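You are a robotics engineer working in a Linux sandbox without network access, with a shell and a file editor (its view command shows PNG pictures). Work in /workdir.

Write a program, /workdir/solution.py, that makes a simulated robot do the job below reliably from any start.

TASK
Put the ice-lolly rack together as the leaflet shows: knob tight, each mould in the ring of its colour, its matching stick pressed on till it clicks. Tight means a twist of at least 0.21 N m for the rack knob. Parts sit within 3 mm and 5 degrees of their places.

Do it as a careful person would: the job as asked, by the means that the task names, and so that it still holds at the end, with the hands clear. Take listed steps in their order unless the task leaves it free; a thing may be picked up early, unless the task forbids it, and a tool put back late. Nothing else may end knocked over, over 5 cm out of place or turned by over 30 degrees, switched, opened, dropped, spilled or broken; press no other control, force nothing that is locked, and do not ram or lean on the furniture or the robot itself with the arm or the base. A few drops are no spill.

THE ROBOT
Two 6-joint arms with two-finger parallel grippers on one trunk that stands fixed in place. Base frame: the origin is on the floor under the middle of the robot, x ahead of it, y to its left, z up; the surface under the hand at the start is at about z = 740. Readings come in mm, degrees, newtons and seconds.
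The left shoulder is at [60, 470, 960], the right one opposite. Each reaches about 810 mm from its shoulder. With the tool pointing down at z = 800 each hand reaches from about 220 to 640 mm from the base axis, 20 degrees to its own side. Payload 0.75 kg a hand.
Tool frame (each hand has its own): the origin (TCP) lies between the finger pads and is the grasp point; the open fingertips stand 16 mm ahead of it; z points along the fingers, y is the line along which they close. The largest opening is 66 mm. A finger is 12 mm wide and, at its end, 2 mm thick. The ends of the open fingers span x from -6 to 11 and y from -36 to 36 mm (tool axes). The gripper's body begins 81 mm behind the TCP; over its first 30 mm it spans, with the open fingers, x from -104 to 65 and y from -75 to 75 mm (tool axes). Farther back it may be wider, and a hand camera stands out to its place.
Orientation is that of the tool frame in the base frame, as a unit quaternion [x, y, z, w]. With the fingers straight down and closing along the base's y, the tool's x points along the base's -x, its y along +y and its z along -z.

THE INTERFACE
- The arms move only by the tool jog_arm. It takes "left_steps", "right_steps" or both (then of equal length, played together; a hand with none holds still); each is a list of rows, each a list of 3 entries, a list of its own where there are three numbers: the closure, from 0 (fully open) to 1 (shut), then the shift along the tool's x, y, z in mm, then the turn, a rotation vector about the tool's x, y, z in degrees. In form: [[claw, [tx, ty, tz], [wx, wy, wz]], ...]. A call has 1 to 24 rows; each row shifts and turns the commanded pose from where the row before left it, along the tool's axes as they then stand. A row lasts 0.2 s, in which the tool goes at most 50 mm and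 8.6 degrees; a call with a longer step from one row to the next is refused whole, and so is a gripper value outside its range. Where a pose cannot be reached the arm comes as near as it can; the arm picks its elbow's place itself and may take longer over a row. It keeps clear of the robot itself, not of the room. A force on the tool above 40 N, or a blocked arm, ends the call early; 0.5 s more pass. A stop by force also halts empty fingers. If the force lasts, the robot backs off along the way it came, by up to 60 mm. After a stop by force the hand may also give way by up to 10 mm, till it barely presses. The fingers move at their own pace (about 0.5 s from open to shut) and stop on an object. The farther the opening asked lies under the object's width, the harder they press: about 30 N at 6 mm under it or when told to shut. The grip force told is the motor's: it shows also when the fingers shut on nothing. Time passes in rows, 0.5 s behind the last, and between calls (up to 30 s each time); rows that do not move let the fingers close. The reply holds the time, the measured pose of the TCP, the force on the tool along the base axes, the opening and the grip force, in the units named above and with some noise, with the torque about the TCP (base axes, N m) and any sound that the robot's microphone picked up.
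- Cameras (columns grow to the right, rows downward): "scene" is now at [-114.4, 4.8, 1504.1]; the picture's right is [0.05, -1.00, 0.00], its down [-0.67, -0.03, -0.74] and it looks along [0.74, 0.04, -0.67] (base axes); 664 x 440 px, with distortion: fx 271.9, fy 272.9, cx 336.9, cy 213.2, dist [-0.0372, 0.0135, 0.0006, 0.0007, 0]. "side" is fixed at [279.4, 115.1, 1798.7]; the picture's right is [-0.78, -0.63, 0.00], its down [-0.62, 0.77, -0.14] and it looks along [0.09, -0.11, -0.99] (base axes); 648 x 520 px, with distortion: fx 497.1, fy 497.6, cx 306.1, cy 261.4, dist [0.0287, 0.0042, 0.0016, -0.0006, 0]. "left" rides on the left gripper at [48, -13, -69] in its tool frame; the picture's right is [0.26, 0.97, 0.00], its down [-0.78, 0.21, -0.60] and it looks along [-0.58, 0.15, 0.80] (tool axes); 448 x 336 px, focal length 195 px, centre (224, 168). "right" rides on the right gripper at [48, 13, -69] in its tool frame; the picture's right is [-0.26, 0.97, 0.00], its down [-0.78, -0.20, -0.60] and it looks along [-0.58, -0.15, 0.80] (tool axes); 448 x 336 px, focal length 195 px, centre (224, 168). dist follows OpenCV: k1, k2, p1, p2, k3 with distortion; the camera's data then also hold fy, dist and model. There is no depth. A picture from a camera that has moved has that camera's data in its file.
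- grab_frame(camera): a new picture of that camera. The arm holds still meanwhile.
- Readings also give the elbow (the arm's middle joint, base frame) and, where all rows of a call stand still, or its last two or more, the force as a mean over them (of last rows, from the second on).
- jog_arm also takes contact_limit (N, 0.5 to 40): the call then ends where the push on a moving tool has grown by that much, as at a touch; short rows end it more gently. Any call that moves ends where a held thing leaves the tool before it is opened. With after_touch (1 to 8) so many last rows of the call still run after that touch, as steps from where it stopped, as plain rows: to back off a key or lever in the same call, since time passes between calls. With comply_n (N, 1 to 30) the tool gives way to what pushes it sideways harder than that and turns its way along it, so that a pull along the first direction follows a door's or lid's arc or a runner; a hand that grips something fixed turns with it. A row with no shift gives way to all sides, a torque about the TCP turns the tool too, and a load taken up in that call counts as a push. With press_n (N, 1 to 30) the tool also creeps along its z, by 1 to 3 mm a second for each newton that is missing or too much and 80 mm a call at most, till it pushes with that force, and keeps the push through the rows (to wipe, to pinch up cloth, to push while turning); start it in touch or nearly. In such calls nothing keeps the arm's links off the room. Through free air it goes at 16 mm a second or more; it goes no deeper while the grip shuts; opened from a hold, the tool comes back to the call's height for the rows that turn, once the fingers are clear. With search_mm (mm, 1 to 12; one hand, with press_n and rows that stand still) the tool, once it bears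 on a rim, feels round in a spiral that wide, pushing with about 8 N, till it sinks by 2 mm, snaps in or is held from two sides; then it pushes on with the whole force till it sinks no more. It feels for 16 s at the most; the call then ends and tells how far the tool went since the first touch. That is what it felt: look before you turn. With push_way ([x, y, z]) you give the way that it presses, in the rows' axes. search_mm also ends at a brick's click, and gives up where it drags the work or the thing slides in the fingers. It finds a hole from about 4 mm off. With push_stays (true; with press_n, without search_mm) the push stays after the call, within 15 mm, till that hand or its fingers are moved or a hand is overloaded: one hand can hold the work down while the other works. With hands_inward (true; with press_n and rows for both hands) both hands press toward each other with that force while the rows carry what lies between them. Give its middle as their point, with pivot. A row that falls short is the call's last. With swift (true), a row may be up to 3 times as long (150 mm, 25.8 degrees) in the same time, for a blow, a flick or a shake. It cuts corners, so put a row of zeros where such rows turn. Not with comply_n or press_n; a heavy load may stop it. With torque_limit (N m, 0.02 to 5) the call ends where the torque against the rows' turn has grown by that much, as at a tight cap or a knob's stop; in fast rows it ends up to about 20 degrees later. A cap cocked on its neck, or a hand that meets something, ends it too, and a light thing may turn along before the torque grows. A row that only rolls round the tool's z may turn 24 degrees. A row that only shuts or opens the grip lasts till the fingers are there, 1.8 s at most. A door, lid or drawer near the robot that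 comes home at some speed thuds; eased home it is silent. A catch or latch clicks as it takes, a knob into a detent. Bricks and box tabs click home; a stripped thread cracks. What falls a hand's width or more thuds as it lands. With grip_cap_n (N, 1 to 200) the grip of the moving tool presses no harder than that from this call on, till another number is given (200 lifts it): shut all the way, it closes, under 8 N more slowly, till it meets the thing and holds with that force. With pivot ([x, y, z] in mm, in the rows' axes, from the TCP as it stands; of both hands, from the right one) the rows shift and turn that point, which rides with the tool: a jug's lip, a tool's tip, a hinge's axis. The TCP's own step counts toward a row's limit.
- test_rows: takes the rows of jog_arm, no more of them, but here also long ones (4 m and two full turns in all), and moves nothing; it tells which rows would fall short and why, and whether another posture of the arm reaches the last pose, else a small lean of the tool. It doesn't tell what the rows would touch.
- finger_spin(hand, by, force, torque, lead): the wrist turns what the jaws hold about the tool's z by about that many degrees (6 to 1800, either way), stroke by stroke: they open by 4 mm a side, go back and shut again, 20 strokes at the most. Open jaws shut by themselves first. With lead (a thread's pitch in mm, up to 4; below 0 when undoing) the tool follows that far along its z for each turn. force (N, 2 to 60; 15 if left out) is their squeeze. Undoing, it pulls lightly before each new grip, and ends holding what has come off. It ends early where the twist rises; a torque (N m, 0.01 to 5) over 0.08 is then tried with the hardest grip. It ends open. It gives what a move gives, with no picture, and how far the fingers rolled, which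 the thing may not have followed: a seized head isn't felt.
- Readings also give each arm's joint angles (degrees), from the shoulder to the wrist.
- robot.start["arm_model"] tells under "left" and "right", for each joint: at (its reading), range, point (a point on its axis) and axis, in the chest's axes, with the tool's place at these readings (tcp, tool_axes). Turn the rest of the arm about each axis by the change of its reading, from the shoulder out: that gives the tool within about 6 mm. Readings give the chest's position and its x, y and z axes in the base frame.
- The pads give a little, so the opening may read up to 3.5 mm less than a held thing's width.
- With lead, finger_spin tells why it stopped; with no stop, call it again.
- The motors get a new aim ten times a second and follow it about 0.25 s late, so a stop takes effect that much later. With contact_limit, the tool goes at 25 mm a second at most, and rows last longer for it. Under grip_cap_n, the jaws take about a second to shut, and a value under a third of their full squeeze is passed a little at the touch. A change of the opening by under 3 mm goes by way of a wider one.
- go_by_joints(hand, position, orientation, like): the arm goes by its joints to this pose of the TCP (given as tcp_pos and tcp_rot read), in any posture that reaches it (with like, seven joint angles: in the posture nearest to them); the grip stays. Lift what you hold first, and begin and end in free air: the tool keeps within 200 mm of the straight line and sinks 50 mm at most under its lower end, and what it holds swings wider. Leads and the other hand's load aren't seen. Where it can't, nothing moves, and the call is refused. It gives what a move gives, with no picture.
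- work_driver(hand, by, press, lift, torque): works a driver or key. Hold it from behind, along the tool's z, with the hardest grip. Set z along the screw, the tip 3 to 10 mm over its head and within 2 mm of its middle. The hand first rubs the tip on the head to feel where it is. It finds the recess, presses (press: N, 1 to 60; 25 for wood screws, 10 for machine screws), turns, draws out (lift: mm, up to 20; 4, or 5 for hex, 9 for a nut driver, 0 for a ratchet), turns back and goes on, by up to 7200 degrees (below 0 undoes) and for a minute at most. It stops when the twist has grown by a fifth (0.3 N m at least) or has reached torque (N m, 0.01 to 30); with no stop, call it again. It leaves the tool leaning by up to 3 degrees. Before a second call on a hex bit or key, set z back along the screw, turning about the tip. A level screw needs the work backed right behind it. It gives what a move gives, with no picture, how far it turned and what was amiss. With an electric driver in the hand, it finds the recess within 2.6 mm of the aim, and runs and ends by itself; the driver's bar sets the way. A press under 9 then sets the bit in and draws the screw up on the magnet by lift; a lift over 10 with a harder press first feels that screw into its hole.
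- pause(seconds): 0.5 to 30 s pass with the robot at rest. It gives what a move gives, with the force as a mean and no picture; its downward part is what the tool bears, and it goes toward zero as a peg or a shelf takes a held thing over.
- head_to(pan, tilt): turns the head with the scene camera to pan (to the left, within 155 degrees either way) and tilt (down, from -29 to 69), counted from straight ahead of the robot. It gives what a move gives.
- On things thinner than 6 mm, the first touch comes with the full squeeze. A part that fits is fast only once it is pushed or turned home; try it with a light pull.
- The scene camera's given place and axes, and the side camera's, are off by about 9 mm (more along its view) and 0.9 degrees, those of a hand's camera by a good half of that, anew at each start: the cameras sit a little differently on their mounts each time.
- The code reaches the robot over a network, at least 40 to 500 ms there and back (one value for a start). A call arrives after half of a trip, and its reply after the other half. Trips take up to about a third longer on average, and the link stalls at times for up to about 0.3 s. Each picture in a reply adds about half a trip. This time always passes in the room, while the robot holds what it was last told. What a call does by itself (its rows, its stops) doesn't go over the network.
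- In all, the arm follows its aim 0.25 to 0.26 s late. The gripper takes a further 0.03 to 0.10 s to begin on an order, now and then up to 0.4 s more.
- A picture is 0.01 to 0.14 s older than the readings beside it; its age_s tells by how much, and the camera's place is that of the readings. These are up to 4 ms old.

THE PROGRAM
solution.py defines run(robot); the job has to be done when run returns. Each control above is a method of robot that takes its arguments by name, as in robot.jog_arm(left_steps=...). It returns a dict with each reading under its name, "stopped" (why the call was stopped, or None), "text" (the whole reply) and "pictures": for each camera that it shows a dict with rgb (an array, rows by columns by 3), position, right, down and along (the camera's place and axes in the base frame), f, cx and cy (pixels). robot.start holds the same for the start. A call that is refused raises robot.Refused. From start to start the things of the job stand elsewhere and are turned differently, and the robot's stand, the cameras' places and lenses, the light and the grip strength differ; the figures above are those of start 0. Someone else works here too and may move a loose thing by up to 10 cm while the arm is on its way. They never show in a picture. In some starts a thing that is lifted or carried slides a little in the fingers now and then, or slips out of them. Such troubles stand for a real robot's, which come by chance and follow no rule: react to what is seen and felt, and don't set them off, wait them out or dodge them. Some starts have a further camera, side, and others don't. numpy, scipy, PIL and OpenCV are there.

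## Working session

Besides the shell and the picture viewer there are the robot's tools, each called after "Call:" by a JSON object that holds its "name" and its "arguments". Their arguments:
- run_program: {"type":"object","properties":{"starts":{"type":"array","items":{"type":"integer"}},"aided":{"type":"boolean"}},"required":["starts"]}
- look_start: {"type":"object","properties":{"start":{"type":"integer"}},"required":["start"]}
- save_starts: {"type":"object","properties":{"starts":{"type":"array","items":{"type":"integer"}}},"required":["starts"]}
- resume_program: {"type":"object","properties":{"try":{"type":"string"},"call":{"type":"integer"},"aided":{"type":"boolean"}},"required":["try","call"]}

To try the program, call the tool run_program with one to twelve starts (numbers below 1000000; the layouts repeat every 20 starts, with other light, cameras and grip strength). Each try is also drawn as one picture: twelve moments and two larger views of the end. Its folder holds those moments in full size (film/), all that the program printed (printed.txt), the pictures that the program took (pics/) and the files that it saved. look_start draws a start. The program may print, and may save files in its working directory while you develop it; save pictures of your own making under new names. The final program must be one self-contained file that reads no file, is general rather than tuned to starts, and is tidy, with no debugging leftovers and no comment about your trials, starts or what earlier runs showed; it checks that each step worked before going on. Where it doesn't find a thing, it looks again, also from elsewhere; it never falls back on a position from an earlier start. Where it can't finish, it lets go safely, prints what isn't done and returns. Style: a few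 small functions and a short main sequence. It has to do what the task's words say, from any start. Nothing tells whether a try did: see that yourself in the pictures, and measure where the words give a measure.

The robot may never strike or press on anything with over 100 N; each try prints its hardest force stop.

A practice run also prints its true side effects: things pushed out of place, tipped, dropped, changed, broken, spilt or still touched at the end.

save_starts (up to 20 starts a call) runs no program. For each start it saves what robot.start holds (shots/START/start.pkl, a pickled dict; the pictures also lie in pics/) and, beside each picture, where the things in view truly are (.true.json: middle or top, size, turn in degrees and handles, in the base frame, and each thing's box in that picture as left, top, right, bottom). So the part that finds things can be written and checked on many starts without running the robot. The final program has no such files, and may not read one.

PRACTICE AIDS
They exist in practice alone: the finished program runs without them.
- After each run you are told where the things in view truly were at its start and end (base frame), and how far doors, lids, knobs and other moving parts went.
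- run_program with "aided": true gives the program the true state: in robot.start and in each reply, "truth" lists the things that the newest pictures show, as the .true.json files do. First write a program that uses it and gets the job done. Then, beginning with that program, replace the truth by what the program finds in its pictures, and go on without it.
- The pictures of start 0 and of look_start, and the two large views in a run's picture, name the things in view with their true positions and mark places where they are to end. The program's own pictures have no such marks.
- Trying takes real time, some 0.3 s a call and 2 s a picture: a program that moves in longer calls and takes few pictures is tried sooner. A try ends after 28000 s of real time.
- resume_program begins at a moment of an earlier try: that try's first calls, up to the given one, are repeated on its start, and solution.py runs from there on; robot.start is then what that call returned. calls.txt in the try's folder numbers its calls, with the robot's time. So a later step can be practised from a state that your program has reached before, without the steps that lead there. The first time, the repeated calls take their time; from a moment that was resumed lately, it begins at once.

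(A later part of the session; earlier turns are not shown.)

```bash
cd /workdir/dev; ls; wc -l p*.py; cat p6_task.py
```

```text
c1.py
c2.py
c3.py
c4.py
c5.py
col.py
dbg.py
e1.py
e10.py
e2.py
e3.py
e4.py
e5.py
e6.py
e7.py
e8.py
e9.py
ed.py
g1.py
g10.py
g11.py
g12.py
g13.py
g14.py
g15.py
g2.py
g3.py
g4.py
g5.py
g6.py
g7.py
g8.py
h1.py
h2.py
h3.py
h4.py
j1.py
j10.py
j11.py
j2.py
j3.py
j4.py
j5.py
j6.py
j7.py
j8.py
j9.py
k1.py
k2.py
k3.py
k4.py
k5.py
k6.py
kin.py
lib.py
meas.py
mk.sh
mont.py
mot0.py
mounts.pkl
old2_p5.txt
old2_p6.txt
old_p5.txt
old_p6.txt
p1_geometry.py
p2_shapes.py
p3_vision.py
p4_belief.py
p5_arm.py
p6_task.py
plateposes.pkl
seq.py
sh.py
st.py
standposes.pkl
tt.py
x0.py
x1.py
x2.py
x3.py
  101 p1_geometry.py
   74 p2_shapes.py
  101 p3_vision.py
   80 p4_belief.py
  218 p5_arm.py
  453 p6_task.py
 1027 total


# ---------------------------------------------------------------- handling

class Hands:
    """Finding, picking up and setting down."""

    def __init__(self, robot):
        self.robot, self.belief, self.cast = robot, Belief(), 1.0
        self.left, self.right = Arm(robot, 'left', self.belief), Arm(robot, 'right', self.belief)
        self.loads = {}  # for an arm that holds a part: the part and where it was taken from, if it is carried
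        self.lost = []  # what has to be looked for again: arm, part and the hand's yaw

    def clear_hands(self):
        for arm in (self.left, self.right):
            arm.park()

    def overview(self):
        self.clear_hands()
        self.robot.head_to(pan=0, tilt=50)
        return Picture(self.robot.grab_frame(camera='scene')['pictures']['scene'], self.cast)

    def survey(self, picture, part, centre, span):
        """Finds a part roughly with the head's camera."""
        base = pose((*centre, part.pose()[2, 3]))
        shift = picture.seek(inv(picture.camera) @ base, part, span, 0 if part.round else 12)
        part.put(base @ nudge(shift), standing(20))

    def find(self, arm, part, yaw):
        """Looks for a part with the hand's camera: from near, from farther, and where the head sees it."""
        for distance, span, swerve, anew in ((160, 66, 0, False), (230, 132, 15, False), (180, 66, -15, True)):
            if anew:
                self.survey(self.overview(), part, part.pose()[:2, 3], 150)
            arm.travel(arm.viewpoint(part.pose()[:3, 3], yaw + swerve * arm.side, distance))
            if arm.spot(arm.picture(), part, span, 24):
                return
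        raise Trouble(f'the {part.name} was not found')

    def miss(self, arm, part):
        self.lost.append((arm, part, -30 * arm.side))
        raise Trouble(f'the {part.name} is not where it was')

    def pick(self, arm, part, point, yaw, lean):
        """Grips a part at a point of its own frame."""
        def grasp(lean, height):
            return part.pose() @ raised(aimed(point, yaw, lean), height)

        lean = arm.least_lean(lean, lambda lean: [grasp(lean, 0), grasp(lean, 50)])
        for height, step in ((70, 25), (35, 8)):
            arm.move(grasp(lean, height), step=step)
            if not arm.track(arm.picture(), [part]):
                raise Trouble(f'the {part.name} is not where it was')
        arm.move(grasp(lean, 14), step=7)
        arm.move(grasp(lean, 0), step=5)
        arm.grip(0)
        if arm.width() < 4:
            raise Trouble(f'the fingers missed the {part.name}')
        self.loads[arm] = part, part.pose()
        part.put(inv(arm.tool()) @ part.pose(), (1.2, 1.2, 1.2, 2, 2, 0.1 if part.round else 2), held=True)

    def commit(self, arm):
        """From now on the held part stays where it is if the hand has to let go."""
        self.loads[arm] = self.loads[arm][0], None

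    def carry(self, arm, part, place, **options):
        arm.move(place @ inv(part.pose()), **options)
        if arm.width() < 4:
            raise Trouble(f'the {part.name} slipped out')

    def height(self, arm, part, place):
        return (inv(place) @ arm.tool() @ part.pose())[2, 3]

    def check_hold(self, arm, part, *others, strict=True):
        """Sees how the part lies in the fingers now, and where the others are."""
        if arm.width() < 4:
            raise Trouble(f'the {part.name} slipped out')
        picture, hold = arm.picture(), part.pose()
        self.belief.loosen(part.slot, (0.3, 0.3, 0.5, 0.7, 0.7, 0.1))
        slides = [pose(-slide * UP) for slide in range(-6, 20, 2)]
        tips = [inv(hold) @ tipped(6 * UP, y=angle) @ hold for angle in range(-14, 15, 2)]
        if part.shape is not KNOB:
            arm.follow(picture, part, slides + tips)
        seen = arm.track(picture, [part, *others])
        if part not in seen:
            self.belief.loosen(part.slot, (2, 2, 4, 3, 3, 0.1))
            arm.track(picture, [part], reach=24)
        for other in others:
            if strict and other not in seen:
                self.miss(arm, other)

    def sink(self, arm, part, seat, depth):
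        """Goes down in short steps till the part is at depth over its seat or stays behind."""
        goal = height = self.height(arm, part, seat)
        while goal > depth and height < goal + 3.5:
            goal = max(height - 6, depth)
            self.carry(arm, part, raised(seat, goal), step=3, free=False)
            height = self.height(arm, part, seat)
        return height

    def lower(self, arm, part, seat, entry, depth, other):
        """Lowers the held part from entry, where it meets the other part, to depth over seat().

        Where it catches on an edge it is lifted a little and tried again, each time farther aside.
        """
        for heights, step in (([22], 15), ([15, 9], 4)):
            for height in heights:
                self.carry(arm, part, raised(seat(), entry + height), step=step)
            self.check_hold(arm, part, other)
        home = max(depth, 0) + 4.5
        for catches in range(32):
            aside = pose(0.45 * np.sqrt(catches) * turn(z=137.5 * catches)[:, 0])
            height = self.sink(arm, part, aside @ seat(), depth)
            if height > home:
                self.carry(arm, part, raised(seat(), height + 9), step=3, free=False)
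            self.check_hold(arm, part, other, strict=False)
            if self.height(arm, part, seat()) < home:
                return
        raise Trouble(f'the {part.name} does not go into its place')

    def release(self, arm, part, place):
        arm.bear_down(0)
        arm.grip(AJAR)
        self.loads.pop(arm, None)
        part.put(place, standing(2, 0.1 if part.round else 2))
        arm.move(raised(arm.tool(), 45), step=10, free=False)

    def put_back(self, arm, part, source):
        arm.rise(970)
        for height, step in ((100, 20), (55, 10)):
            self.carry(arm, part, raised(source, height), step=step)
        self.sink(arm, part, source, 1)
        self.release(arm, part, source)

    def let_go(self, arm):
        """Takes a carried part back to where it was, opens and rises."""
        part, source = self.loads.pop(arm, (None, None))
        if source is not None and arm.width() > 4:
            with suppress(Trouble):
                self.put_back(arm, part, source)
        if part and part.held:
            place = (arm.tool() @ part.pose())[:3, 3]
            part.put(pose((*place[:2], place[2] if source is None else source[2, 3])), (3, 3, 3, 2, 2, 3))
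        arm.bear_down(0)
        arm.grip(AJAR)
        arm.rise()

    def attempt(self, step, *arguments):
        """Runs a step till it works, four times at the most."""
        for _ in range(4):
            try:
                while self.lost:
                    self.find(*self.lost[-1])
                    self.lost.pop()
                step(*arguments)
                return True
            except (Trouble, self.robot.Refused) as trouble:
                print(f'{step.__name__}: {trouble}')
            for arm in (self.left, self.right):
                with suppress(Trouble, self.robot.Refused):
                    self.let_go(arm)
        return False


# ---------------------------------------------------------------- the job

COLOURS = ('red', 'orange', 'yellow', 'green', 'blue', 'purple')
BASE_TOP, PLATE_RISE, KNOB_HEIGHT, STUD_RISE = 752.0, 43.0, 38.0, 13.0
MOULD_RISE, STICK_RISE = 39.0, 75.5  # their tops above the plate
WORK_PLACE = pose((300, -25, BASE_TOP))
TIGHT = 0.27  # N m beyond the wrist's own friction


class Job(Hands):
    def __init__(self, robot):
        super().__init__(robot)
        self.stand = Part(self.belief, 'stand', 'white', STAND, BASE_TOP)
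        self.plate = Part(self.belief, 'plate', 'white', PLATE, 773)
        self.knob = Part(self.belief, 'knob', 'teal', KNOB, 786)
        self.moulds = {colour: Part(self.belief, colour + ' mould', colour, MOULD, 830) for colour in COLOURS}
        self.sticks = {colour: Part(self.belief, colour + ' stick', colour, STICK, 852) for colour in COLOURS}
        self.rings, self.inserted = {}, set()
        self.undone = [self.plate, self.knob, *self.moulds.values(), *self.sticks.values()]

    def on_plate(self, x, y, rise):
        return pose(apply(self.plate.pose(), (x, y, rise)))

    def seat(self, part):
        return self.on_plate(*self.rings[part.colour], MOULD_RISE if part.shape is MOULD else STICK_RISE)

    def leave(self, arm, part, place):
        """Lets go of a part in its place on the rack, where it then hides some of the plate."""
        (x, y, top), (radius, height) = apply(inv(self.plate.pose()), place[:3, 3]), max(part.shape)
        self.plate.posts[part.name] = x, y, radius, top + height
        self.release(arm, part, place)

    def prepare(self):
        picture = self.overview()
        for arm in (self.left, self.right):
            arm.calibrate()
        self.survey(picture, self.stand, (490, 0), (120, 120))
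        self.cast *= picture.cast(inv(picture.camera) @ self.stand.pose())
        picture = Picture(picture.data, self.cast)
        self.survey(picture, self.plate, (620, 220), (100, 140))
        self.survey(picture, self.knob, (620, 90), (70, 140))
        for colour in COLOURS:
            self.survey(picture, self.moulds[colour], (470, 240), (140, 170))
            self.survey(picture, self.sticks[colour], (500, -270), (140, 190))

    def draw_stand_near(self):
        """An upright hand, as the knob needs it, does not reach the stand where it is."""
        arm, stand = self.left, self.stand
        self.find(arm, stand, -40)
        arm.move(arm.viewpoint(stand.pose()[:3, 3], -10, 130))
        arm.track(arm.picture(), [stand])
        start = stand.pose()
        self.pick(arm, stand, (0, 0, 25), -50, 25)
        self.commit(arm)
        drawn = pose((WORK_PLACE[0, 3] - start[0, 3], 0, 0)) @ start
        arm.move(drawn @ inv(stand.pose()), WORK_PLACE @ inv(stand.pose()), step=12, free=False)
        self.release(arm, stand, WORK_PLACE)
        self.find(arm, stand, -20)
        if norm(stand.pose()[:3, 3] - WORK_PLACE[:3, 3]) > 25:
            raise Trouble('the stand did not come along')

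    def fit_plate(self):
        arm, plate, stand = self.left, self.plate, self.stand

        def seat():
            return raised(stand.pose(), PLATE_RISE)

        self.find(arm, plate, 0)
        self.pick(arm, plate, (-42, 33, 6), 0, 5)
        arm.move(raised(arm.tool(), 20), step=6, free=False)
        self.check_hold(arm, plate)
        arm.rise(885)
        self.carry(arm, plate, raised(seat(), 85), step=18)
        self.check_hold(arm, plate, stand)
        self.lower(arm, plate, seat, STUD_RISE + 6, -2, stand)
        self.release(arm, plate, seat())
        if not arm.track(arm.picture(), [plate], least=0.5):
            raise Trouble('the plate does not lie on the stand')
        self.undone.remove(plate)

    def start_knob(self):
        """The hand reaches the knob only leaning, so it stands it on the plate and grips it anew."""
        arm, knob = self.left, self.knob

        def aside():
            return self.on_plate(0, 45, KNOB_HEIGHT)

        self.find(arm, knob, -52)
        self.pick(arm, knob, (0, 0, -7), -52, 25)
        arm.move(raised(arm.tool(), 30), step=8, free=False)
        arm.rise(905)
        self.carry(arm, knob, raised(aside(), 80), step=20)
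        self.lower(arm, knob, aside, 0, -2, self.plate)
        self.release(arm, knob, aside())
        self.pick(arm, knob, (0, 0, -3), -52, 0)
        arm.move(raised(arm.tool(), 35), step=8, free=False)
        self.lower(arm, knob, lambda: self.on_plate(0, 0, KNOB_HEIGHT), STUD_RISE, 5.5, self.plate)
        self.commit(arm)

    def grip_knob(self):
        """Takes a new grip on the knob with the wrist turned back."""
        arm = self.left
        arm.bear_down(0)
        arm.grip(44)
        arm.move(raised(arm.tool(), 14), step=7, free=False)
        arm.roll(arm.q[5] - 140, 23)
        self.belief.loosen(self.plate.slot, (2, 2, 0, 0, 0, 3))
        picture = arm.picture()
        if not arm.track(picture, [self.plate], reach=14) and not arm.spot(picture, self.plate, 33, 45):
            raise Trouble('the plate is not where it was')
        grasp = self.on_plate(0, 0, KNOB_HEIGHT - 2) @ aimed((0, 0, 0), yaw_of(arm.tool()) + 180, 0)
        arm.move(raised(grasp, 7), step=4)
        arm.move(grasp, step=4)
        arm.grip(0)

    def turn_knob(self, angle, turn_step, **options):
        ran = self.left.roll(angle, turn_step, **options)
        if not 20 < self.left.width() < 32:
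            raise Trouble('the fingers are off the knob')
        return ran

    def twist_on(self, friction, twists):
        """Turns the knob on in small steps, noting each twist, and tells whether two were high enough."""
        arm = self.left
        arm.bear_down(10)
        lowest = arm.tool()[2, 3] - 6
        for _ in range(8):
            if arm.q[5] < -160 or arm.tool()[2, 3] < lowest:
                break
            self.turn_knob(7, 1.3)
            twists.append(arm.twist() - friction)
            if sum(twist >= TIGHT for twist in twists) >= 2 and twists[-1] >= TIGHT:
                return True
        return False

    def tighten_knob(self):
        """Runs the knob down in long strokes, then tightens it. It pushes down, or the stand would turn along."""
        arm, idle, twists = self.left, [0.1], [0]
        if arm.claw < 1:
            self.find(arm, self.plate, -52)
            arm.move(self.on_plate(0, 0, KNOB_HEIGHT + 10) @ aimed((0, 0, 0), -52, 0), step=12)
            self.grip_knob()
        for _ in range(18):
            arm.bear_down(8)
            if max(twists) < 0.18 and self.turn_knob(arm.q[5] + 110, 12, torque_limit=0.12):
                idle.append(arm.twist())
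            elif self.twist_on(max(np.median(idle), 0.06), twists):
                self.leave(arm, self.knob, self.on_plate(0, 0, KNOB_HEIGHT))
                self.undone.remove(self.knob)
                return
            self.grip_knob()
        raise Trouble('the knob does not get tight')

    def read_rings(self):
        arm = self.left
        self.find(arm, self.plate, -30)
        picture = arm.picture()
        place, = arm.places([self.plate], self.belief.x)
        pixels = picture.project(apply(place, [hoop((*ring, 0), 20.5, 24)[:, 0] for ring in RINGS]))
        fits = np.stack([sample(likeness(picture.rgb, colour), pixels).mean(1) for colour in COLOURS], 1)
        rings, colours = linear_sum_assignment(-fits)
        if np.sort(fits[rings, colours])[1] < 0.15:
            raise Trouble('the colours of the rings cannot be told')
        self.rings = {COLOURS[colour]: RINGS[ring] for ring, colour in zip(rings, colours)}

    def grasp_for(self, arm, part):
        """Point, yaw and lean of a grasp with which the hand also reaches the part's ring."""
        yaw, above = -40 * arm.side, raised(self.seat(part), 95)
        return (0, 0, -12.5), yaw, arm.least_lean(20, lambda lean: [above @ aimed((0, 0, 0), yaw, lean)])

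    def stands_upright(self, arm, part):
        """Finds a mould or stick in its ring, where it may lean, and tells whether it is straight enough."""
        picture = arm.picture()
        if not arm.track(picture, [self.plate]):
            self.miss(arm, self.plate)
        part.put(self.seat(part), (2, 2, 1, 1.5, 1.5, 0.1))
        lever = part.pose()[2, 3] - self.plate.pose()[2, 3]
        arm.follow(picture, part, [tipped(-lever * UP, x, y) for x, y, _ in sorted(grid(12, 2).tolist(), key=norm)])
        if not arm.track(picture, [part]):
            self.lost.append((arm, self.plate, -40 * arm.side))
            raise Trouble(f'the {part.name} is not seen in its ring')
        return norm((inv(self.seat(part)) @ part.pose())[:2, 3]) < 2.2 + 1.2 * np.radians(lever)

    def straighten(self, arm, part):
        """A mould can stay leaning in its ring; then it is lifted a little and set down again."""
        for _ in range(3):
            if self.stands_upright(arm, part):
                self.undone.remove(part)
                return
            self.pick(arm, part, *self.grasp_for(arm, part))
            self.commit(arm)
            self.carry(arm, part, raised(self.seat(part), 11), step=3, free=False)
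            self.check_hold(arm, part, self.plate, strict=False)
            self.sink(arm, part, self.seat(part), 1.5)
            self.release(arm, part, self.seat(part))
        raise Trouble(f'the {part.name} does not stand upright')

    def fit_mould(self, colour):
        arm, mould = self.left, self.moulds[colour]
        self.find(arm, mould, -40)
        self.pick(arm, mould, *self.grasp_for(arm, mould))
        arm.move(raised(arm.tool(), 25), step=7, free=False)
        self.check_hold(arm, mould)
        arm.rise(920)
        self.carry(arm, mould, raised(self.seat(mould), 95))
        self.lower(arm, mould, lambda: self.seat(mould), PLATE_RISE, 1.5, self.plate)
        self.leave(arm, mould, self.seat(mould))

    def meet_rack(self):
        """Lets the right hand learn its errors from views of the plate."""
        arm = self.right
        self.left.park()
        self.find(arm, self.plate, 40)
        for yaw, distance in ((0, 130), (60, 120)):
            arm.move(arm.viewpoint(self.plate.pose()[:3, 3], yaw, distance))
            arm.track(arm.picture(), [self.plate])

    def insert_stick(self, stick, mould):
        """Fetches a stick and guides its blade into the mould."""
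        arm = self.right
        self.find(arm, stick, 40)
        self.pick(arm, stick, *self.grasp_for(arm, stick))
        arm.move(raised(arm.tool(), 55), step=7, free=False)
        self.check_hold(arm, stick)
        arm.rise(970)
        for height, step in ((112, 25), (70, 10)):
            self.carry(arm, stick, raised(self.seat(stick), height), step=step)
            self.check_hold(arm, stick, self.plate)
        mould.put(self.seat(mould), standing(1.5))
        for height in (56, 38):
            self.carry(arm, stick, raised(mould.pose(), STICK_RISE - MOULD_RISE + height), step=5)
            self.check_hold(arm, stick, self.plate, mould)
        self.inserted.add(stick)

    def press(self, stick, seat, most):
        """Pushes a stick down, the harder the less it sinks, and tells whether it clicked."""
        arm, force = self.right, 0
        while force <= most and not arm.heard_click():
            goal = max(self.height(arm, stick, seat) - 6, 0)
            force = max(force, 3 * (goal < 19))
            self.carry(arm, stick, raised(seat, goal), step=3, free=not force, push=force)
            if goal == 0 or self.height(arm, stick, seat) > goal + 3.5:
                force += 3
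        return arm.heard_click()

    def swing(self, stick, seat, way, lean):
        """Swings a cap that rests on the mould's rim to one side, so that its skirt hooks over the rim."""
        swung = raised(seat, 4.5) @ tipped(20 * UP, *lean * turn(z=way - 90)[:2, 0])
        self.carry(self.right, stick, swung, step=1.5, free=False, push=2)

    def press_home(self, stick, seat):
        arm = self.right
        arm.heard = ''
        if self.press(stick, pose((-0.5, -0.4, 0)) @ seat, 9):
            return
        for lean, way in product((6, 8), (220, 40, 130, 310, 175, 355, 265, 85)):
            self.check_hold(arm, stick, strict=False)
            self.swing(stick, seat, way, lean)
            if self.press(stick, seat, 9):
                return
        raise Trouble(f'the {stick.name} does not click')

    def fit_stick(self, colour):
        arm, stick, mould = self.right, self.sticks[colour], self.moulds[colour]
        if stick in self.inserted:
            self.find(arm, self.plate, 40)
            mould.put(self.seat(mould), standing(1))
            stick.put(raised(self.seat(stick), 4), (2, 2, 3, 2, 2, 0.1))
            self.pick(arm, stick, *self.grasp_for(arm, stick))
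        else:
            self.insert_stick(stick, mould)
        self.commit(arm)
        self.press_home(stick, raised(mould.pose(), STICK_RISE - MOULD_RISE))
        self.leave(arm, stick, self.seat(stick))

    def fill(self, arm, fit, parts, colours):
        """Fits the parts of these colours and returns the colours that are done."""
        return [colour for colour in colours
                if self.attempt(fit, colour) and self.attempt(self.straighten, arm, parts[colour])]


def run(robot):
    job = Job(robot)
    rack = (job.prepare, job.draw_stand_near, job.fit_plate, job.start_knob, job.tighten_knob, job.read_rings)
    if all(job.attempt(step) for step in rack):
        colours = job.fill(job.left, job.fit_mould, job.moulds, job.rings)
        if job.attempt(job.meet_rack):
            job.fill(job.right, job.fit_stick, job.sticks, colours)
    job.attempt(job.clear_hands)
    print('Not done: ' + ', '.join(part.name for part in job.undone) if job.undone else 'The rack is complete.')
```

```bash
cd /workdir/dev; cat p5_arm.py; cat x0.py x3.py dbg.py mk.sh seq.py
```

```text
# ---------------------------------------------------------------- one arm

OPENING, AJAR = 66.1, 52.0
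SAFE_HEIGHT = 930.0
STIFFNESS = np.array([3.2, 2.8, 4.0, 0.6, 1.0, 0.4])  # N m for each degree that a joint lags


def between(start, end, step, turn_step):
    """Poses from start (left out) to end, evenly spaced."""
    shift, spin = end[:3, 3] - start[:3, 3], turn_of(start[:3, :3].T @ end[:3, :3])
    count = int(max(norm(shift) / step, norm(spin) / turn_step)) + 1
    return [pose(start[:3, 3] + t * shift, start[:3, :3] @ turn(*t * spin)) for t in np.arange(1, count + 1) / count]


class Arm:
    """Moves one hand to true poses, though its joints stick and read wrong, and looks through its camera."""

    def __init__(self, robot, name, belief):
        self.robot, self.name, self.belief = robot, name, belief
        self.side = 1 if name == 'left' else -1
        self.reply, self.claw, self.heard, self.cast = robot.start, 0.0, '', 1.0
        self.command = self.reading()
        self.q = inverse(self.side, self.command)
        self.mount = inv(self.command) @ Picture(robot.start['pictures'][name]).camera
        self.offsets = belief.slot(2.5)
        self.lens = belief.slot((4, 4, 6, 0.35, 0.35, 0.35))
        self.wobble = belief.slot(1)
        self.fingers = Part(belief, 'fingers', 'black', fingers(OPENING), 0)
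        self.lag = {1: np.array([0.15, -0.25, -0.1, 0.2, 0.3, 0.2]),
                    -1: np.array([-0.15, -2.8, -1.1, -0.15, -0.3, -0.2])}

    def reading(self):
        return pose(self.reply[self.name + '_tcp_pos'],
                    Rotation.from_quat(self.reply[self.name + '_tcp_rot']).as_matrix())

    def tool(self):
        """Where the tool truly is."""
        return forward(self.side, self.q + self.belief.x[self.offsets])

    def width(self):
        return self.reply[self.name + '_grip_width']

    def twist(self):
        """The torque with which the tool turns clockwise about its own axis."""
        return -self.reading()[:3, 2] @ self.reply[self.name + '_ft_torque']

    def heard_click(self):
        return 'snap' in self.heard or 'click' in self.heard

    def note(self, reply):
        self.reply = reply
        self.heard += reply['text'].lower()
        self.moved_to(inverse(self.side, self.reading()))

    def moved_to(self, q):
        self.belief.loosen(self.offsets, 0.025 * np.sqrt(np.abs(q - self.q).max()))
        self.q = q

    def play(self, commands, turn_step=8, **options):
        """Sends the tool's commanded poses as rows and tells whether all of them ran."""
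        rows = []
        for command in commands:
            for step in between(self.command, command, 45, turn_step):
                change = inv(self.command) @ step
                rows.append([self.claw, change[:3, 3].tolist(), turn_of(change[:3, :3]).tolist()])
                self.command = step
        for first in range(0, len(rows), 24):
            self.note(self.robot.jog_arm(**{self.name + '_steps': rows[first:first + 24]}, **options))
            if self.reply['stopped'] or 'out of reach' in self.reply['text']:
                self.command = forward(self.side, self.q + self.lag_at(self.q, 0))
                return False
        return True

    def load(self, q):
        """The shoulder sticks the more, the farther the arm is stretched."""
        return np.array([1, norm(wrist_of(self.side, forward(self.side, q))[:2]) / 550, 1, 1, 1, 1])

    def lag_at(self, q, way):
        """How far the command must lead a joint that goes up (1), down (-1) or stays (0)."""
        return (1 + way) / 2 * self.lag[1] + (1 - way) / 2 * self.lag[-1] * self.load(q)

    def joints(self, tool):
        return inverse(self.side, tool) - self.belief.x[self.offsets]

    def give(self, q):
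        """How far the soft joints give way while the tool pushes down with one newton."""
        drops = [forward(self.side, q)[2, 3] - forward(self.side, q + unit)[2, 3] for unit in np.eye(6)]
        return np.degrees(drops) / 1000 / STIFFNESS

    def move(self, *goals, step=25, free=True, push=0):
        """Goes along straight lines; in free air it learns the joints' lags from what it misses."""
        path = [self.tool()]
        for goal in goals:
            path += between(path[-1], goal, step, 6)
        if step > 12:
            path[-1:] = between(path[-2], path[-1], 10, 3) + [path[-1]]
        commands, anchor, since, way = [], self.q, self.q, np.zeros(6)
        for q in map(self.joints, path[1:]):
            moving = np.abs(q - anchor) > 0.12
            now = np.where(moving, np.sign(q - anchor), way)
            since, anchor, way = np.where(now != way, anchor, since), np.where(moving, q, anchor), now
            if push:
                way[1] = 1
            commands.append(forward(self.side, q + self.lag_at(q, way) + push * self.give(q)))
        if self.play(commands) and free:
            miss = np.clip(q - self.q, -0.8, 0.8) * np.clip(np.abs(q - since) / 0.5, 0.4, 1) * 0.4
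            self.lag[1] += miss * (way > 0)
            self.lag[-1] += miss * (way < 0) / self.load(q)

    def rise(self, height=SAFE_HEIGHT):
        """Goes up; where the arm is too short for that, also back toward its shoulder."""
        tool = self.tool()
        if tool[2, 3] < height:
            goal = raised(tool, height - tool[2, 3])
            wrist = wrist_of(self.side, goal) * (1, 1, 0)
            inward = max(0, norm(wrist) - np.sqrt(590 ** 2 - wrist_of(self.side, goal)[2] ** 2))
            self.move(pose(-inward * wrist / norm(wrist)) @ goal, step=15, free=False)

    def travel(self, goal):
        """Goes up, then by joints through free air; afterwards the commanded pose is known exactly."""
        self.rise()
        q = self.joints(goal)
        q += self.lag_at(q, 0)
        command = forward(self.side, q)
        self.note(self.robot.go_by_joints(hand=self.name, position=command[:3, 3].tolist(),
                                          orientation=Rotation.from_matrix(command[:3, :3]).as_quat().tolist(),
                                          like=np.insert(q, 2, 0).tolist()))
        self.command = command

    def park(self):
        self.travel(aimed((330, 420 * self.side, 1000), 0, 0))

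    def grip(self, width):
        self.claw = float(np.clip(1 - width / OPENING, 0, 1))
        self.play([self.command])

    def roll(self, angle, turn_step, **options):
        """Turns the tool clockwise about its own axis."""
        return self.play([self.command @ pose(rotation=turn(z=t * angle)) for t in (0.5, 1, 1, 1)],
                         turn_step, **options)

    def bear_down(self, force):
        self.move(self.tool(), step=5, free=False, push=force)

    def least_lean(self, least, poses):
        """The smallest lean at which the hand reaches all of poses(lean)."""
        for lean in range(least, 51):
            if all(norm(wrist_of(self.side, tool)) < 590 for tool in poses(lean)):
                return lean
        raise Trouble(f'the {self.name} hand cannot reach so far')

    def viewpoint(self, target, yaw, distance):
        def view(lean):
            return aimed(target, yaw, lean) @ pose((-10, 0, -distance))
        return view(self.least_lean(15, lambda lean: [view(lean)]))

    def picture(self):
        picture = Picture(self.robot.grab_frame(camera=self.name)['pictures'][self.name], self.cast)
        self.moved_to(inverse(self.side, picture.camera @ inv(self.mount)))
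        self.belief.reset(self.wobble, (0.2, 0.2, 0.2, 0.07, 0.07, 0.07))
        return picture

    def places(self, parts, x):
        """The parts' poses in the camera's frame."""
        in_tool = inv(self.mount @ nudge(x[self.lens] + x[self.wobble]))
        in_base = in_tool @ inv(forward(self.side, self.q + x[self.offsets]))
        return [(in_tool if part.held else in_base) @ part.pose(x) for part in parts]

    def track(self, picture, parts, start=None, reach=8, least=0.22):
        """Fits the parts to the picture and returns those that were found where expected."""
        start = self.belief.x if start is None else start
        while parts:
            free = np.concatenate([self.offsets, self.lens, self.wobble] + [part.slot for part in parts])
            x, cov, shares = fit_outlines(self.belief, picture, free, parts,
                                          lambda x: self.places(parts, x), start, reach)
            found = [part for part, share in zip(parts, shares) if share > least]
            if found == parts:
                self.belief.adopt(free, x[free], cov)
                break
            parts = found
        return parts

    def follow(self, picture, part, changes):
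        """Gives a part that one of the changes which puts clearly more of its outline on edges."""
        place, = self.places([part], self.belief.x)
        shares = [picture.trace(place @ change, part, 2)[3].mean() for change in [np.eye(4), *changes]]
        if max(shares) > shares[0] + 0.06:
            best = changes[np.argmax(shares) - 1]
            best = np.r_[best[:3, 3], turn_of(best[:3, :3])]
            self.belief.x[part.slot] += best
            self.belief.loosen(part.slot, best)

    def spot(self, picture, part, span, swing):
        """Finds a standing part anew, within span of where it was; a white one also sets the white balance."""
        part.put(part.pose(), standing(span / 2, 0.1 if part.round else swing / 2))
        place, = self.places([part], self.belief.x)
        shift = picture.seek(place, part, span, 0 if part.round else swing)
        shift = max((shift + np.r_[step, 0, 0, 0] for step in sorted(grid(12, 3).tolist(), key=norm)),
                    key=lambda shift: picture.trace(place @ nudge(shift), part, 3)[3].mean())
        start = self.belief.x.copy()
        start[part.slot] = shift
        found = bool(self.track(picture, [part], start, 12, 0.33 if part.round else 0.5))
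        if found and part.colour == 'white':
            self.cast *= picture.cast(*self.places([part], self.belief.x))
        return found

    def calibrate(self):
        """Learns from the fingers' outlines how the camera truly sits on the hand."""
        self.fingers.put(np.eye(4), 0.05, held=True)
        for width in (OPENING, 26):
            self.grip(width)
            picture, self.fingers.shape = self.picture(), fingers(self.width())
            start = self.belief.x.copy()
            shift = picture.seek(*self.places([self.fingers], start), self.fingers, 15)
            start[self.lens[:3]] -= shift[:3] @ self.mount[:3, :3]
            self.track(picture, [self.fingers], start, 12, 0.4)
        self.grip(AJAR)

def at_call(robot,run,ck,n):
    s0=robot.start;r=_Robot(robot)
    job=restore(r,f'/workdir/runs/{run}/ck{ck:03d}.pkl');_N[0]=n
    for a in (job.left,job.right):
        a.reply=s0;a.q=inverse(a.side,a.reading())
        d=[d for d in _pk.load(open(f'/workdir/runs/{run}/dyn.pkl','rb')) if d[0]==n and d[1]==a.side]
        if d: a.command=forward(a.side,d[0][3])
    return job
def guard(f):
    def run(robot):
        try: f(robot)
        except Exception:
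            import traceback;log(traceback.format_exc());print(traceback.format_exc()[-300:])
        log('END')
    return run
def with_posts(job):
    for p in [job.knob,*job.moulds.values(),*job.sticks.values()]:
        if p not in job.undone:
            place=job.on_plate(0,0,38) if p is job.knob else job.seat(p)
            (x,y,top),(r,h)=apply(inv(job.plate.pose()),place[:3,3]),max(p.shape);job.plate.posts[p.name]=x,y,r,top+h
@guard
def run(robot):
    r=_Robot(robot);job=restore(r,'/workdir/runs/020_start9/ck451.pkl');with_posts(job)
    old=Job.press;ways=dict(zip(job.rings,(40,220,130,310,0,85)));done=set()
    def press(s,stick,seat,most):
        if stick not in done:
            done.add(stick);seat=pose(2.5*turn(z=ways[stick.colour])[:,0]+(.5,.4,0))@seat;log('OFFSET',ways[stick.colour])
        return old(s,stick,seat,most)
    Job.press=press
    for c in job.rings:
        try: job.fit_stick(c);job.straighten(job.right,job.sticks[c])
        except Trouble as e: log('TROUBLE',e);job.let_go(job.right)

# ================= development only
import pickle as _pk, os as _os
np.set_printoptions(precision=1,suppress=True,linewidth=200)
_LOG=open('log.txt','w');_N=[0];_REC=[];_TRUTH={};_DYN=[]
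def log(*a): print(f'[{_N[0]}]',*a,file=_LOG,flush=True)
class _Robot:
    def __init__(s,r): s._r=r;s.start=r.start;s.Refused=r.Refused
    def __getattr__(s,n):
        f=getattr(s._r,n)
        def g(**k):
            _N[0]+=1
            o=f(**k)
            ex=[l for l in o['text'].split('\n') if not l.startswith(('left_','right_','chest','head ','head:','head,','clock','left joints allow','right joints allow','truth','stops so far'))]
            op={a:b for a,b in k.items() if 'steps' not in a and a not in('position','orientation','like','push_way','hand','pan','tilt')}
            h='right' if 'right_steps' in k or k.get('hand')=='right' else 'left'
            if n!='grab_frame' and (ex or o['stopped'] or op): log('!',n,op,ex,o.get(h+'_tcp_pos'),'F',o.get(h+'_wrist_force'),'T',o.get(h+'_ft_torque'),'w',o.get(h+'_grip_width'),'q6',o.get(h+'_joint angles',[0])[-1],'t',o['clock'])
            if n=='grab_frame':
                d=o['pictures'][k['camera']];cv2.imwrite(f'r{_N[0]:03d}.png',np.ascontiguousarray(d['rgb'][...,::-1]))
                _pk.dump({a:b for a,b in d.items() if a!='rgb'},open(f'c{_N[0]:03d}.pkl','wb'))
            t=o.get('truth')
            if t:
                for a in (t['things'] if isinstance(t,dict) else t): _TRUTH[a['name']]=a
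                _pk.dump(t,open(f't{_N[0]:03d}.pkl','wb'))
            return o
        return g
def _dots(im,u,s,col,r=14):
    for v in (u+.5)*s-.5:
        if np.abs(v).max()<1e4: cv2.circle(im,(int(v[0]*16),int(v[1]*16)),r,col,-1,cv2.LINE_AA,4)
_fit=fit_outlines
def fit_outlines(belief,picture,free,parts,place_of,start,reach):
    b0=place_of(belief.x)
    x,cov,sh=_fit(belief,picture,free,parts,place_of,start,reach)
    im=cv2.resize(np.ascontiguousarray(picture.data['rgb'][...,::-1]),None,fx=1.5,fy=1.5,interpolation=cv2.INTER_CUBIC)
    pl=place_of(x)
    for t,p in zip(parts,pl):
        o,e,n,g,v=picture.trace(p,t,2);u=picture.project(apply(p,o));_dots(im,u[g],1.5,(0,255,0));_dots(im,u[~g],1.5,(0,0,255))
    k=0
    while _os.path.exists(f'o{_N[0]:03d}_{k}.jpg'): k+=1
    cv2.imwrite(f'o{_N[0]:03d}_{k}.jpg',im)
    _REC.append(dict(n=_N[0],k=k,data={a:b for a,b in picture.data.items() if a!='rgb'},parts=[(t.name,t.colour,t.held,p,q) for t,p,q in zip(parts,b0,pl)],shares=sh))
    log('fit',*[f'{t.name}{"*" if t.held else ""} {s:.2f} d{(inv(a)@b)[:3,3]} at{t.pose(x)[:3,3]}{turn_of(t.pose(x)[:3,:3]) if not t.round else t.pose(x)[:3,2]*57.3};' for t,s,a,b in zip(parts,sh,b0,pl)])
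    return x,cov,sh
def _after(cls,name,fn):
    old=getattr(cls,name)
    def new(s,*a,**k):
        r=old(s,*a,**k);fn(s,r,*a,**k);return r
    new.__name__=name;setattr(cls,name,new)
def _m(s,r,*g,**k):
    t=s.tool();log(s.name[0],'move',g[-1][:3,3],'push%g'%k['push'] if k.get('push') else '','err',t[:3,3]-g[-1][:3,3],turn_of(t[:3,:3]@g[-1][:3,:3].T),'F',s.reply[s.name+'_wrist_force'],'w',s.width(),'t',s.reply['clock'])
    _DYN.append((_N[0],s.side,s.q,inverse(s.side,s.command),s.reply[s.name+'_wrist_force'],s.reply[s.name+'_ft_torque'],k.get('push',0)))
_after(Arm,'move',_m)
_after(Arm,'grip',lambda s,r,w:log(s.name[0],'grip',w,s.width(),s.reply[s.name+'_grip_force'],s.tool()[:3,3]))
_after(Arm,'twist',lambda s,r:log('twist',round(r,2),'F',s.reply[s.name+'_wrist_force'],s.q[5].round(1)))
_after(Job,'stands_upright',lambda s,r,a,p:(log('UPRIGHT',r,p.name,(inv(s.seat(p))@p.pose())[:3,3]),tr(p.name.replace(' ',' lolly '))))
_after(Job,'read_rings',lambda s,r:log('RINGS',s.rings))
_after(Hands,'sink',lambda s,r,a,p,seat,d:(log('SINK',p.name,'h %.1f'%r,'CAUGHT' if r>max(d,0)+4.5 else ''),tr(p.name.replace(' ',' lolly '))))
_after(Job,'press',lambda s,r,p,seat,m:log('PRESS',p.name,r,'h %.1f'%s.height(s.right,p,seat)))
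_after(Job,'swing',lambda s,r,p,seat,m,l:(log('ROCK',p.name,m,'h %.1f'%s.height(s.right,p,seat)),tr(p.colour+' lolly')))
Arm.__getstate__=lambda s:{k:v for k,v in s.__dict__.items() if k not in('robot',)}
def _parts(j): return [j.stand,j.plate,j.knob,*j.moulds.values(),*j.sticks.values()]
def checkpoint(job):
    st=dict(n=_N[0],x=job.belief.x,cov=job.belief.cov,used=job.belief.used,parts={p.name:{k:v for k,v in p.__dict__.items() if k not in('belief','shape')} for p in _parts(job)},
        arms=[{k:v for k,v in a.__dict__.items() if k not in('robot','belief','reply','heard','fingers')} for a in(job.left,job.right)],
        replies=[{k:v for k,v in a.reply.items() if k not in('pictures','truth')} for a in(job.left,job.right)],rings=job.rings,cast=job.cast,inserted=[p.name for p in job.inserted],undone=[p.name for p in job.undone],start=job.robot.start0,
        loads={a.name:(p.name,s) for a,(p,s) in job.loads.items()})
    _pk.dump(st,open(f'ck{_N[0]:03d}.pkl','wb'));_pk.dump(_REC,open('rec.pkl','wb'));_pk.dump(_DYN,open('dyn.pkl','wb'))
def restore(robot,f):
    st=_pk.load(open(f,'rb'));robot.start=robot.start0=st['start'];job=Job(robot);_N[0]=st['n']
    job.belief.x[:]=st['x'];job.belief.cov[:]=st['cov'];job.belief.used=st['used'];job.rings=st['rings']
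    job.cast=st['cast'];job.inserted={p for p in _parts(job) if p.name in st['inserted']};job.undone=[p for p in _parts(job) if p.name in st['undone']]
    for p in _parts(job): p.__dict__.update(st['parts'][p.name])
    for a,d,r in zip((job.left,job.right),st['arms'],st['replies']): a.__dict__.update(d);a.reply=r
    for a,(n,s) in st['loads'].items(): job.loads[getattr(job,a)]=[p for p in _parts(job) if p.name==n][0],s
    return job
def tr(*names):
    for n in names:
        for k,t in _TRUTH.items():
            if n in k: log('TRUTH',k,t['centre'],t['yaw'],t['tilt'])
_att=Hands.attempt
def _a(s,step,*a):
    def st(*a):
        checkpoint(s);log('=== STEP',step.__name__,*[getattr(v,'name',v) for v in a])
        try: step(*a)
        except Exception as e: log('TROUBLE',repr(e));checkpoint(s);raise
    st.__name__=step.__name__
    r=_att(s,st,*a);tr(*([a[0]+' lolly '] if a and isinstance(a[0],str) else [] if a else ['stand','rack plate','knob']));return r
Hands.attempt=_a
_run=run
def run(robot):
    r=_Robot(robot);r.start0={k:v for k,v in robot.start.items() if k!='truth'}
    try: _run(r)
    except Exception:
        import traceback;log(traceback.format_exc());print(traceback.format_exc()[-120:])
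    finally: _pk.dump(_REC,open('rec.pkl','wb'));_pk.dump(_DYN,open('dyn.pkl','wb'));log('END')
#!/bin/bash
cd /workdir/dev; cat p[0-9]_*.py "$@" > ../solution.py; python3 -m py_compile ../solution.py && wc -l ../solution.py; rm -rf ../__pycache__
import sys,re
from tt import T
run,a,b,col=sys.argv[1],int(sys.argv[2]),int(sys.argv[3]),sys.argv[4]
for l in open(f'../runs/{run}/log.txt'):
    m=re.match(r'\[(\d+)\] (.*)',l)
    if not m or not a<=int(m[1])<=b or 'TRUTH' in l: continue
    n=int(m[1]);s=re.sub(r' +',' ',re.sub(r' w [\d.]+ t [\d.]+','',m[2])).replace('[ ','[').replace(' ]',']')
    if ' move ' in s:
        t=T(run,n);s=s.replace('move ','').replace('err ','')
        s=re.sub(r' F \[.*, (.*?)\]',r' F\1',s)
        for k in ('mould','stick'):
            v=t.get(f'{col} lolly {k}')
            if v and (k=='mould' or run and sys.argv[5]=='s'): s+=' |%d %d %d t%d'%(*v['centre'],v['tilt'])
    print(n,s[:200])
```

```bash
cd /workdir/dev; grep -n "ROCK\|PRESS\|OFFSET\|TROUBLE\|UPRIGHT" ../runs/022_start9/log.txt | awk '{$1=$1};1' | cut -c1-80 | head -100; cat old2_p6.txt | grep -n "def rock" 
```

```text
21:[472] OFFSET 40
30:[480] PRESS purple stick False h 5.3
33:[482] ROCK purple stick 220 h 6.6
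39:[485] PRESS purple stick False h 4.0
42:[487] ROCK purple stick 40 h 6.1
48:[490] PRESS purple stick False h 6.2
51:[492] ROCK purple stick 130 h 6.2
57:[495] PRESS purple stick False h 6.1
60:[497] ROCK purple stick 310 h 6.7
66:[500] PRESS purple stick False h 6.2
69:[502] ROCK purple stick 175 h 7.4
75:[505] PRESS purple stick False h 6.3
78:[507] ROCK purple stick 355 h 6.5
84:[510] PRESS purple stick False h 6.1
87:[512] ROCK purple stick 265 h 6.6
93:[515] PRESS purple stick False h 5.9
96:[517] ROCK purple stick 85 h 6.5
102:[520] PRESS purple stick False h 4.9
105:[522] ROCK purple stick 220 h 3.9
110:[523] PRESS purple stick True h 0.7
116:[527] UPRIGHT True purple stick [0.1 0.5 0.1]
138:[548] OFFSET 220
146:[555] PRESS blue stick False h 5.2
149:[557] ROCK blue stick 220 h 5.3
155:[560] PRESS blue stick False h 3.9
158:[562] ROCK blue stick 40 h 6.4
164:[565] PRESS blue stick False h 6.5
167:[567] ROCK blue stick 130 h 6.5
173:[570] PRESS blue stick False h 6.6
176:[572] ROCK blue stick 310 h 6.3
182:[575] PRESS blue stick False h 6.5
185:[577] ROCK blue stick 175 h 6.7
190:[578] PRESS blue stick True h 0.0
196:[582] UPRIGHT True blue stick [-0.1 -0. 0.1]
218:[603] OFFSET 130
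226:[610] PRESS green stick False h 6.1
229:[612] ROCK green stick 220 h 5.5
235:[615] PRESS green stick False h 4.6
238:[617] ROCK green stick 40 h 6.5
244:[620] PRESS green stick False h 6.7
247:[622] ROCK green stick 130 h 7.0
253:[625] PRESS green stick False h 6.6
256:[627] ROCK green stick 310 h 6.6
262:[630] PRESS green stick False h 6.3
265:[632] ROCK green stick 175 h 7.2
271:[635] PRESS green stick False h 6.4
274:[637] ROCK green stick 355 h 5.0
280:[639] PRESS green stick True h -0.2
286:[643] UPRIGHT True green stick [ 0.7 -0.4 0.2]
308:[664] OFFSET 310
316:[671] PRESS yellow stick False h 6.4
319:[673] ROCK yellow stick 220 h 6.6
326:[677] PRESS yellow stick False h 3.2
329:[679] ROCK yellow stick 40 h 6.4
335:[682] PRESS yellow stick False h 2.4
338:[684] ROCK yellow stick 130 h 0.9
344:[687] PRESS yellow stick False h 0.5
347:[689] ROCK yellow stick 310 h 2.3
353:[692] PRESS yellow stick False h 0.7
356:[694] ROCK yellow stick 175 h 1.1
362:[697] PRESS yellow stick False h 0.8
365:[699] ROCK yellow stick 355 h 1.2
371:[702] PRESS yellow stick False h 1.3
374:[704] ROCK yellow stick 265 h 2.4
380:[707] PRESS yellow stick False h 0.8
383:[709] ROCK yellow stick 85 h 1.0
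389:[712] PRESS yellow stick False h 1.1
392:[714] ROCK yellow stick 220 h 2.8
398:[717] PRESS yellow stick False h 0.5
401:[719] ROCK yellow stick 40 h 1.0
407:[722] PRESS yellow stick False h 1.4
410:[724] ROCK yellow stick 130 h 1.8
416:[727] PRESS yellow stick False h 1.8
419:[729] ROCK yellow stick 310 h 3.3
425:[732] PRESS yellow stick False h 1.8
428:[734] ROCK yellow stick 175 h 2.3
434:[737] PRESS yellow stick False h 1.4
437:[739] ROCK yellow stick 355 h 1.3
443:[742] PRESS yellow stick False h 1.4
446:[744] ROCK yellow stick 265 h 3.9
452:[747] PRESS yellow stick False h 1.5
455:[749] ROCK yellow stick 85 h 0.6
461:[752] PRESS yellow stick False h 1.2
462:[752] TROUBLE the yellow stick does not click
486:[776] OFFSET 0
494:[783] PRESS orange stick False h 5.4
497:[785] ROCK orange stick 220 h 6.0
503:[788] PRESS orange stick False h 4.4
506:[790] ROCK orange stick 40 h 6.0
512:[793] PRESS orange stick False h 5.7
515:[795] ROCK orange stick 130 h 4.5
521:[797] PRESS orange stick True h 1.2
527:[801] UPRIGHT True orange stick [ 0.3 -0.8 0.6]
549:[822] OFFSET 85
558:[830] PRESS red stick False h 4.6
561:[832] ROCK red stick 220 h 5.1
567:[835] PRESS red stick False h 4.0
570:[837] ROCK red stick 40 h 4.6
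576:[840] PRESS red stick False h 4.3
579:[842] ROCK red stick 130 h 4.8
```

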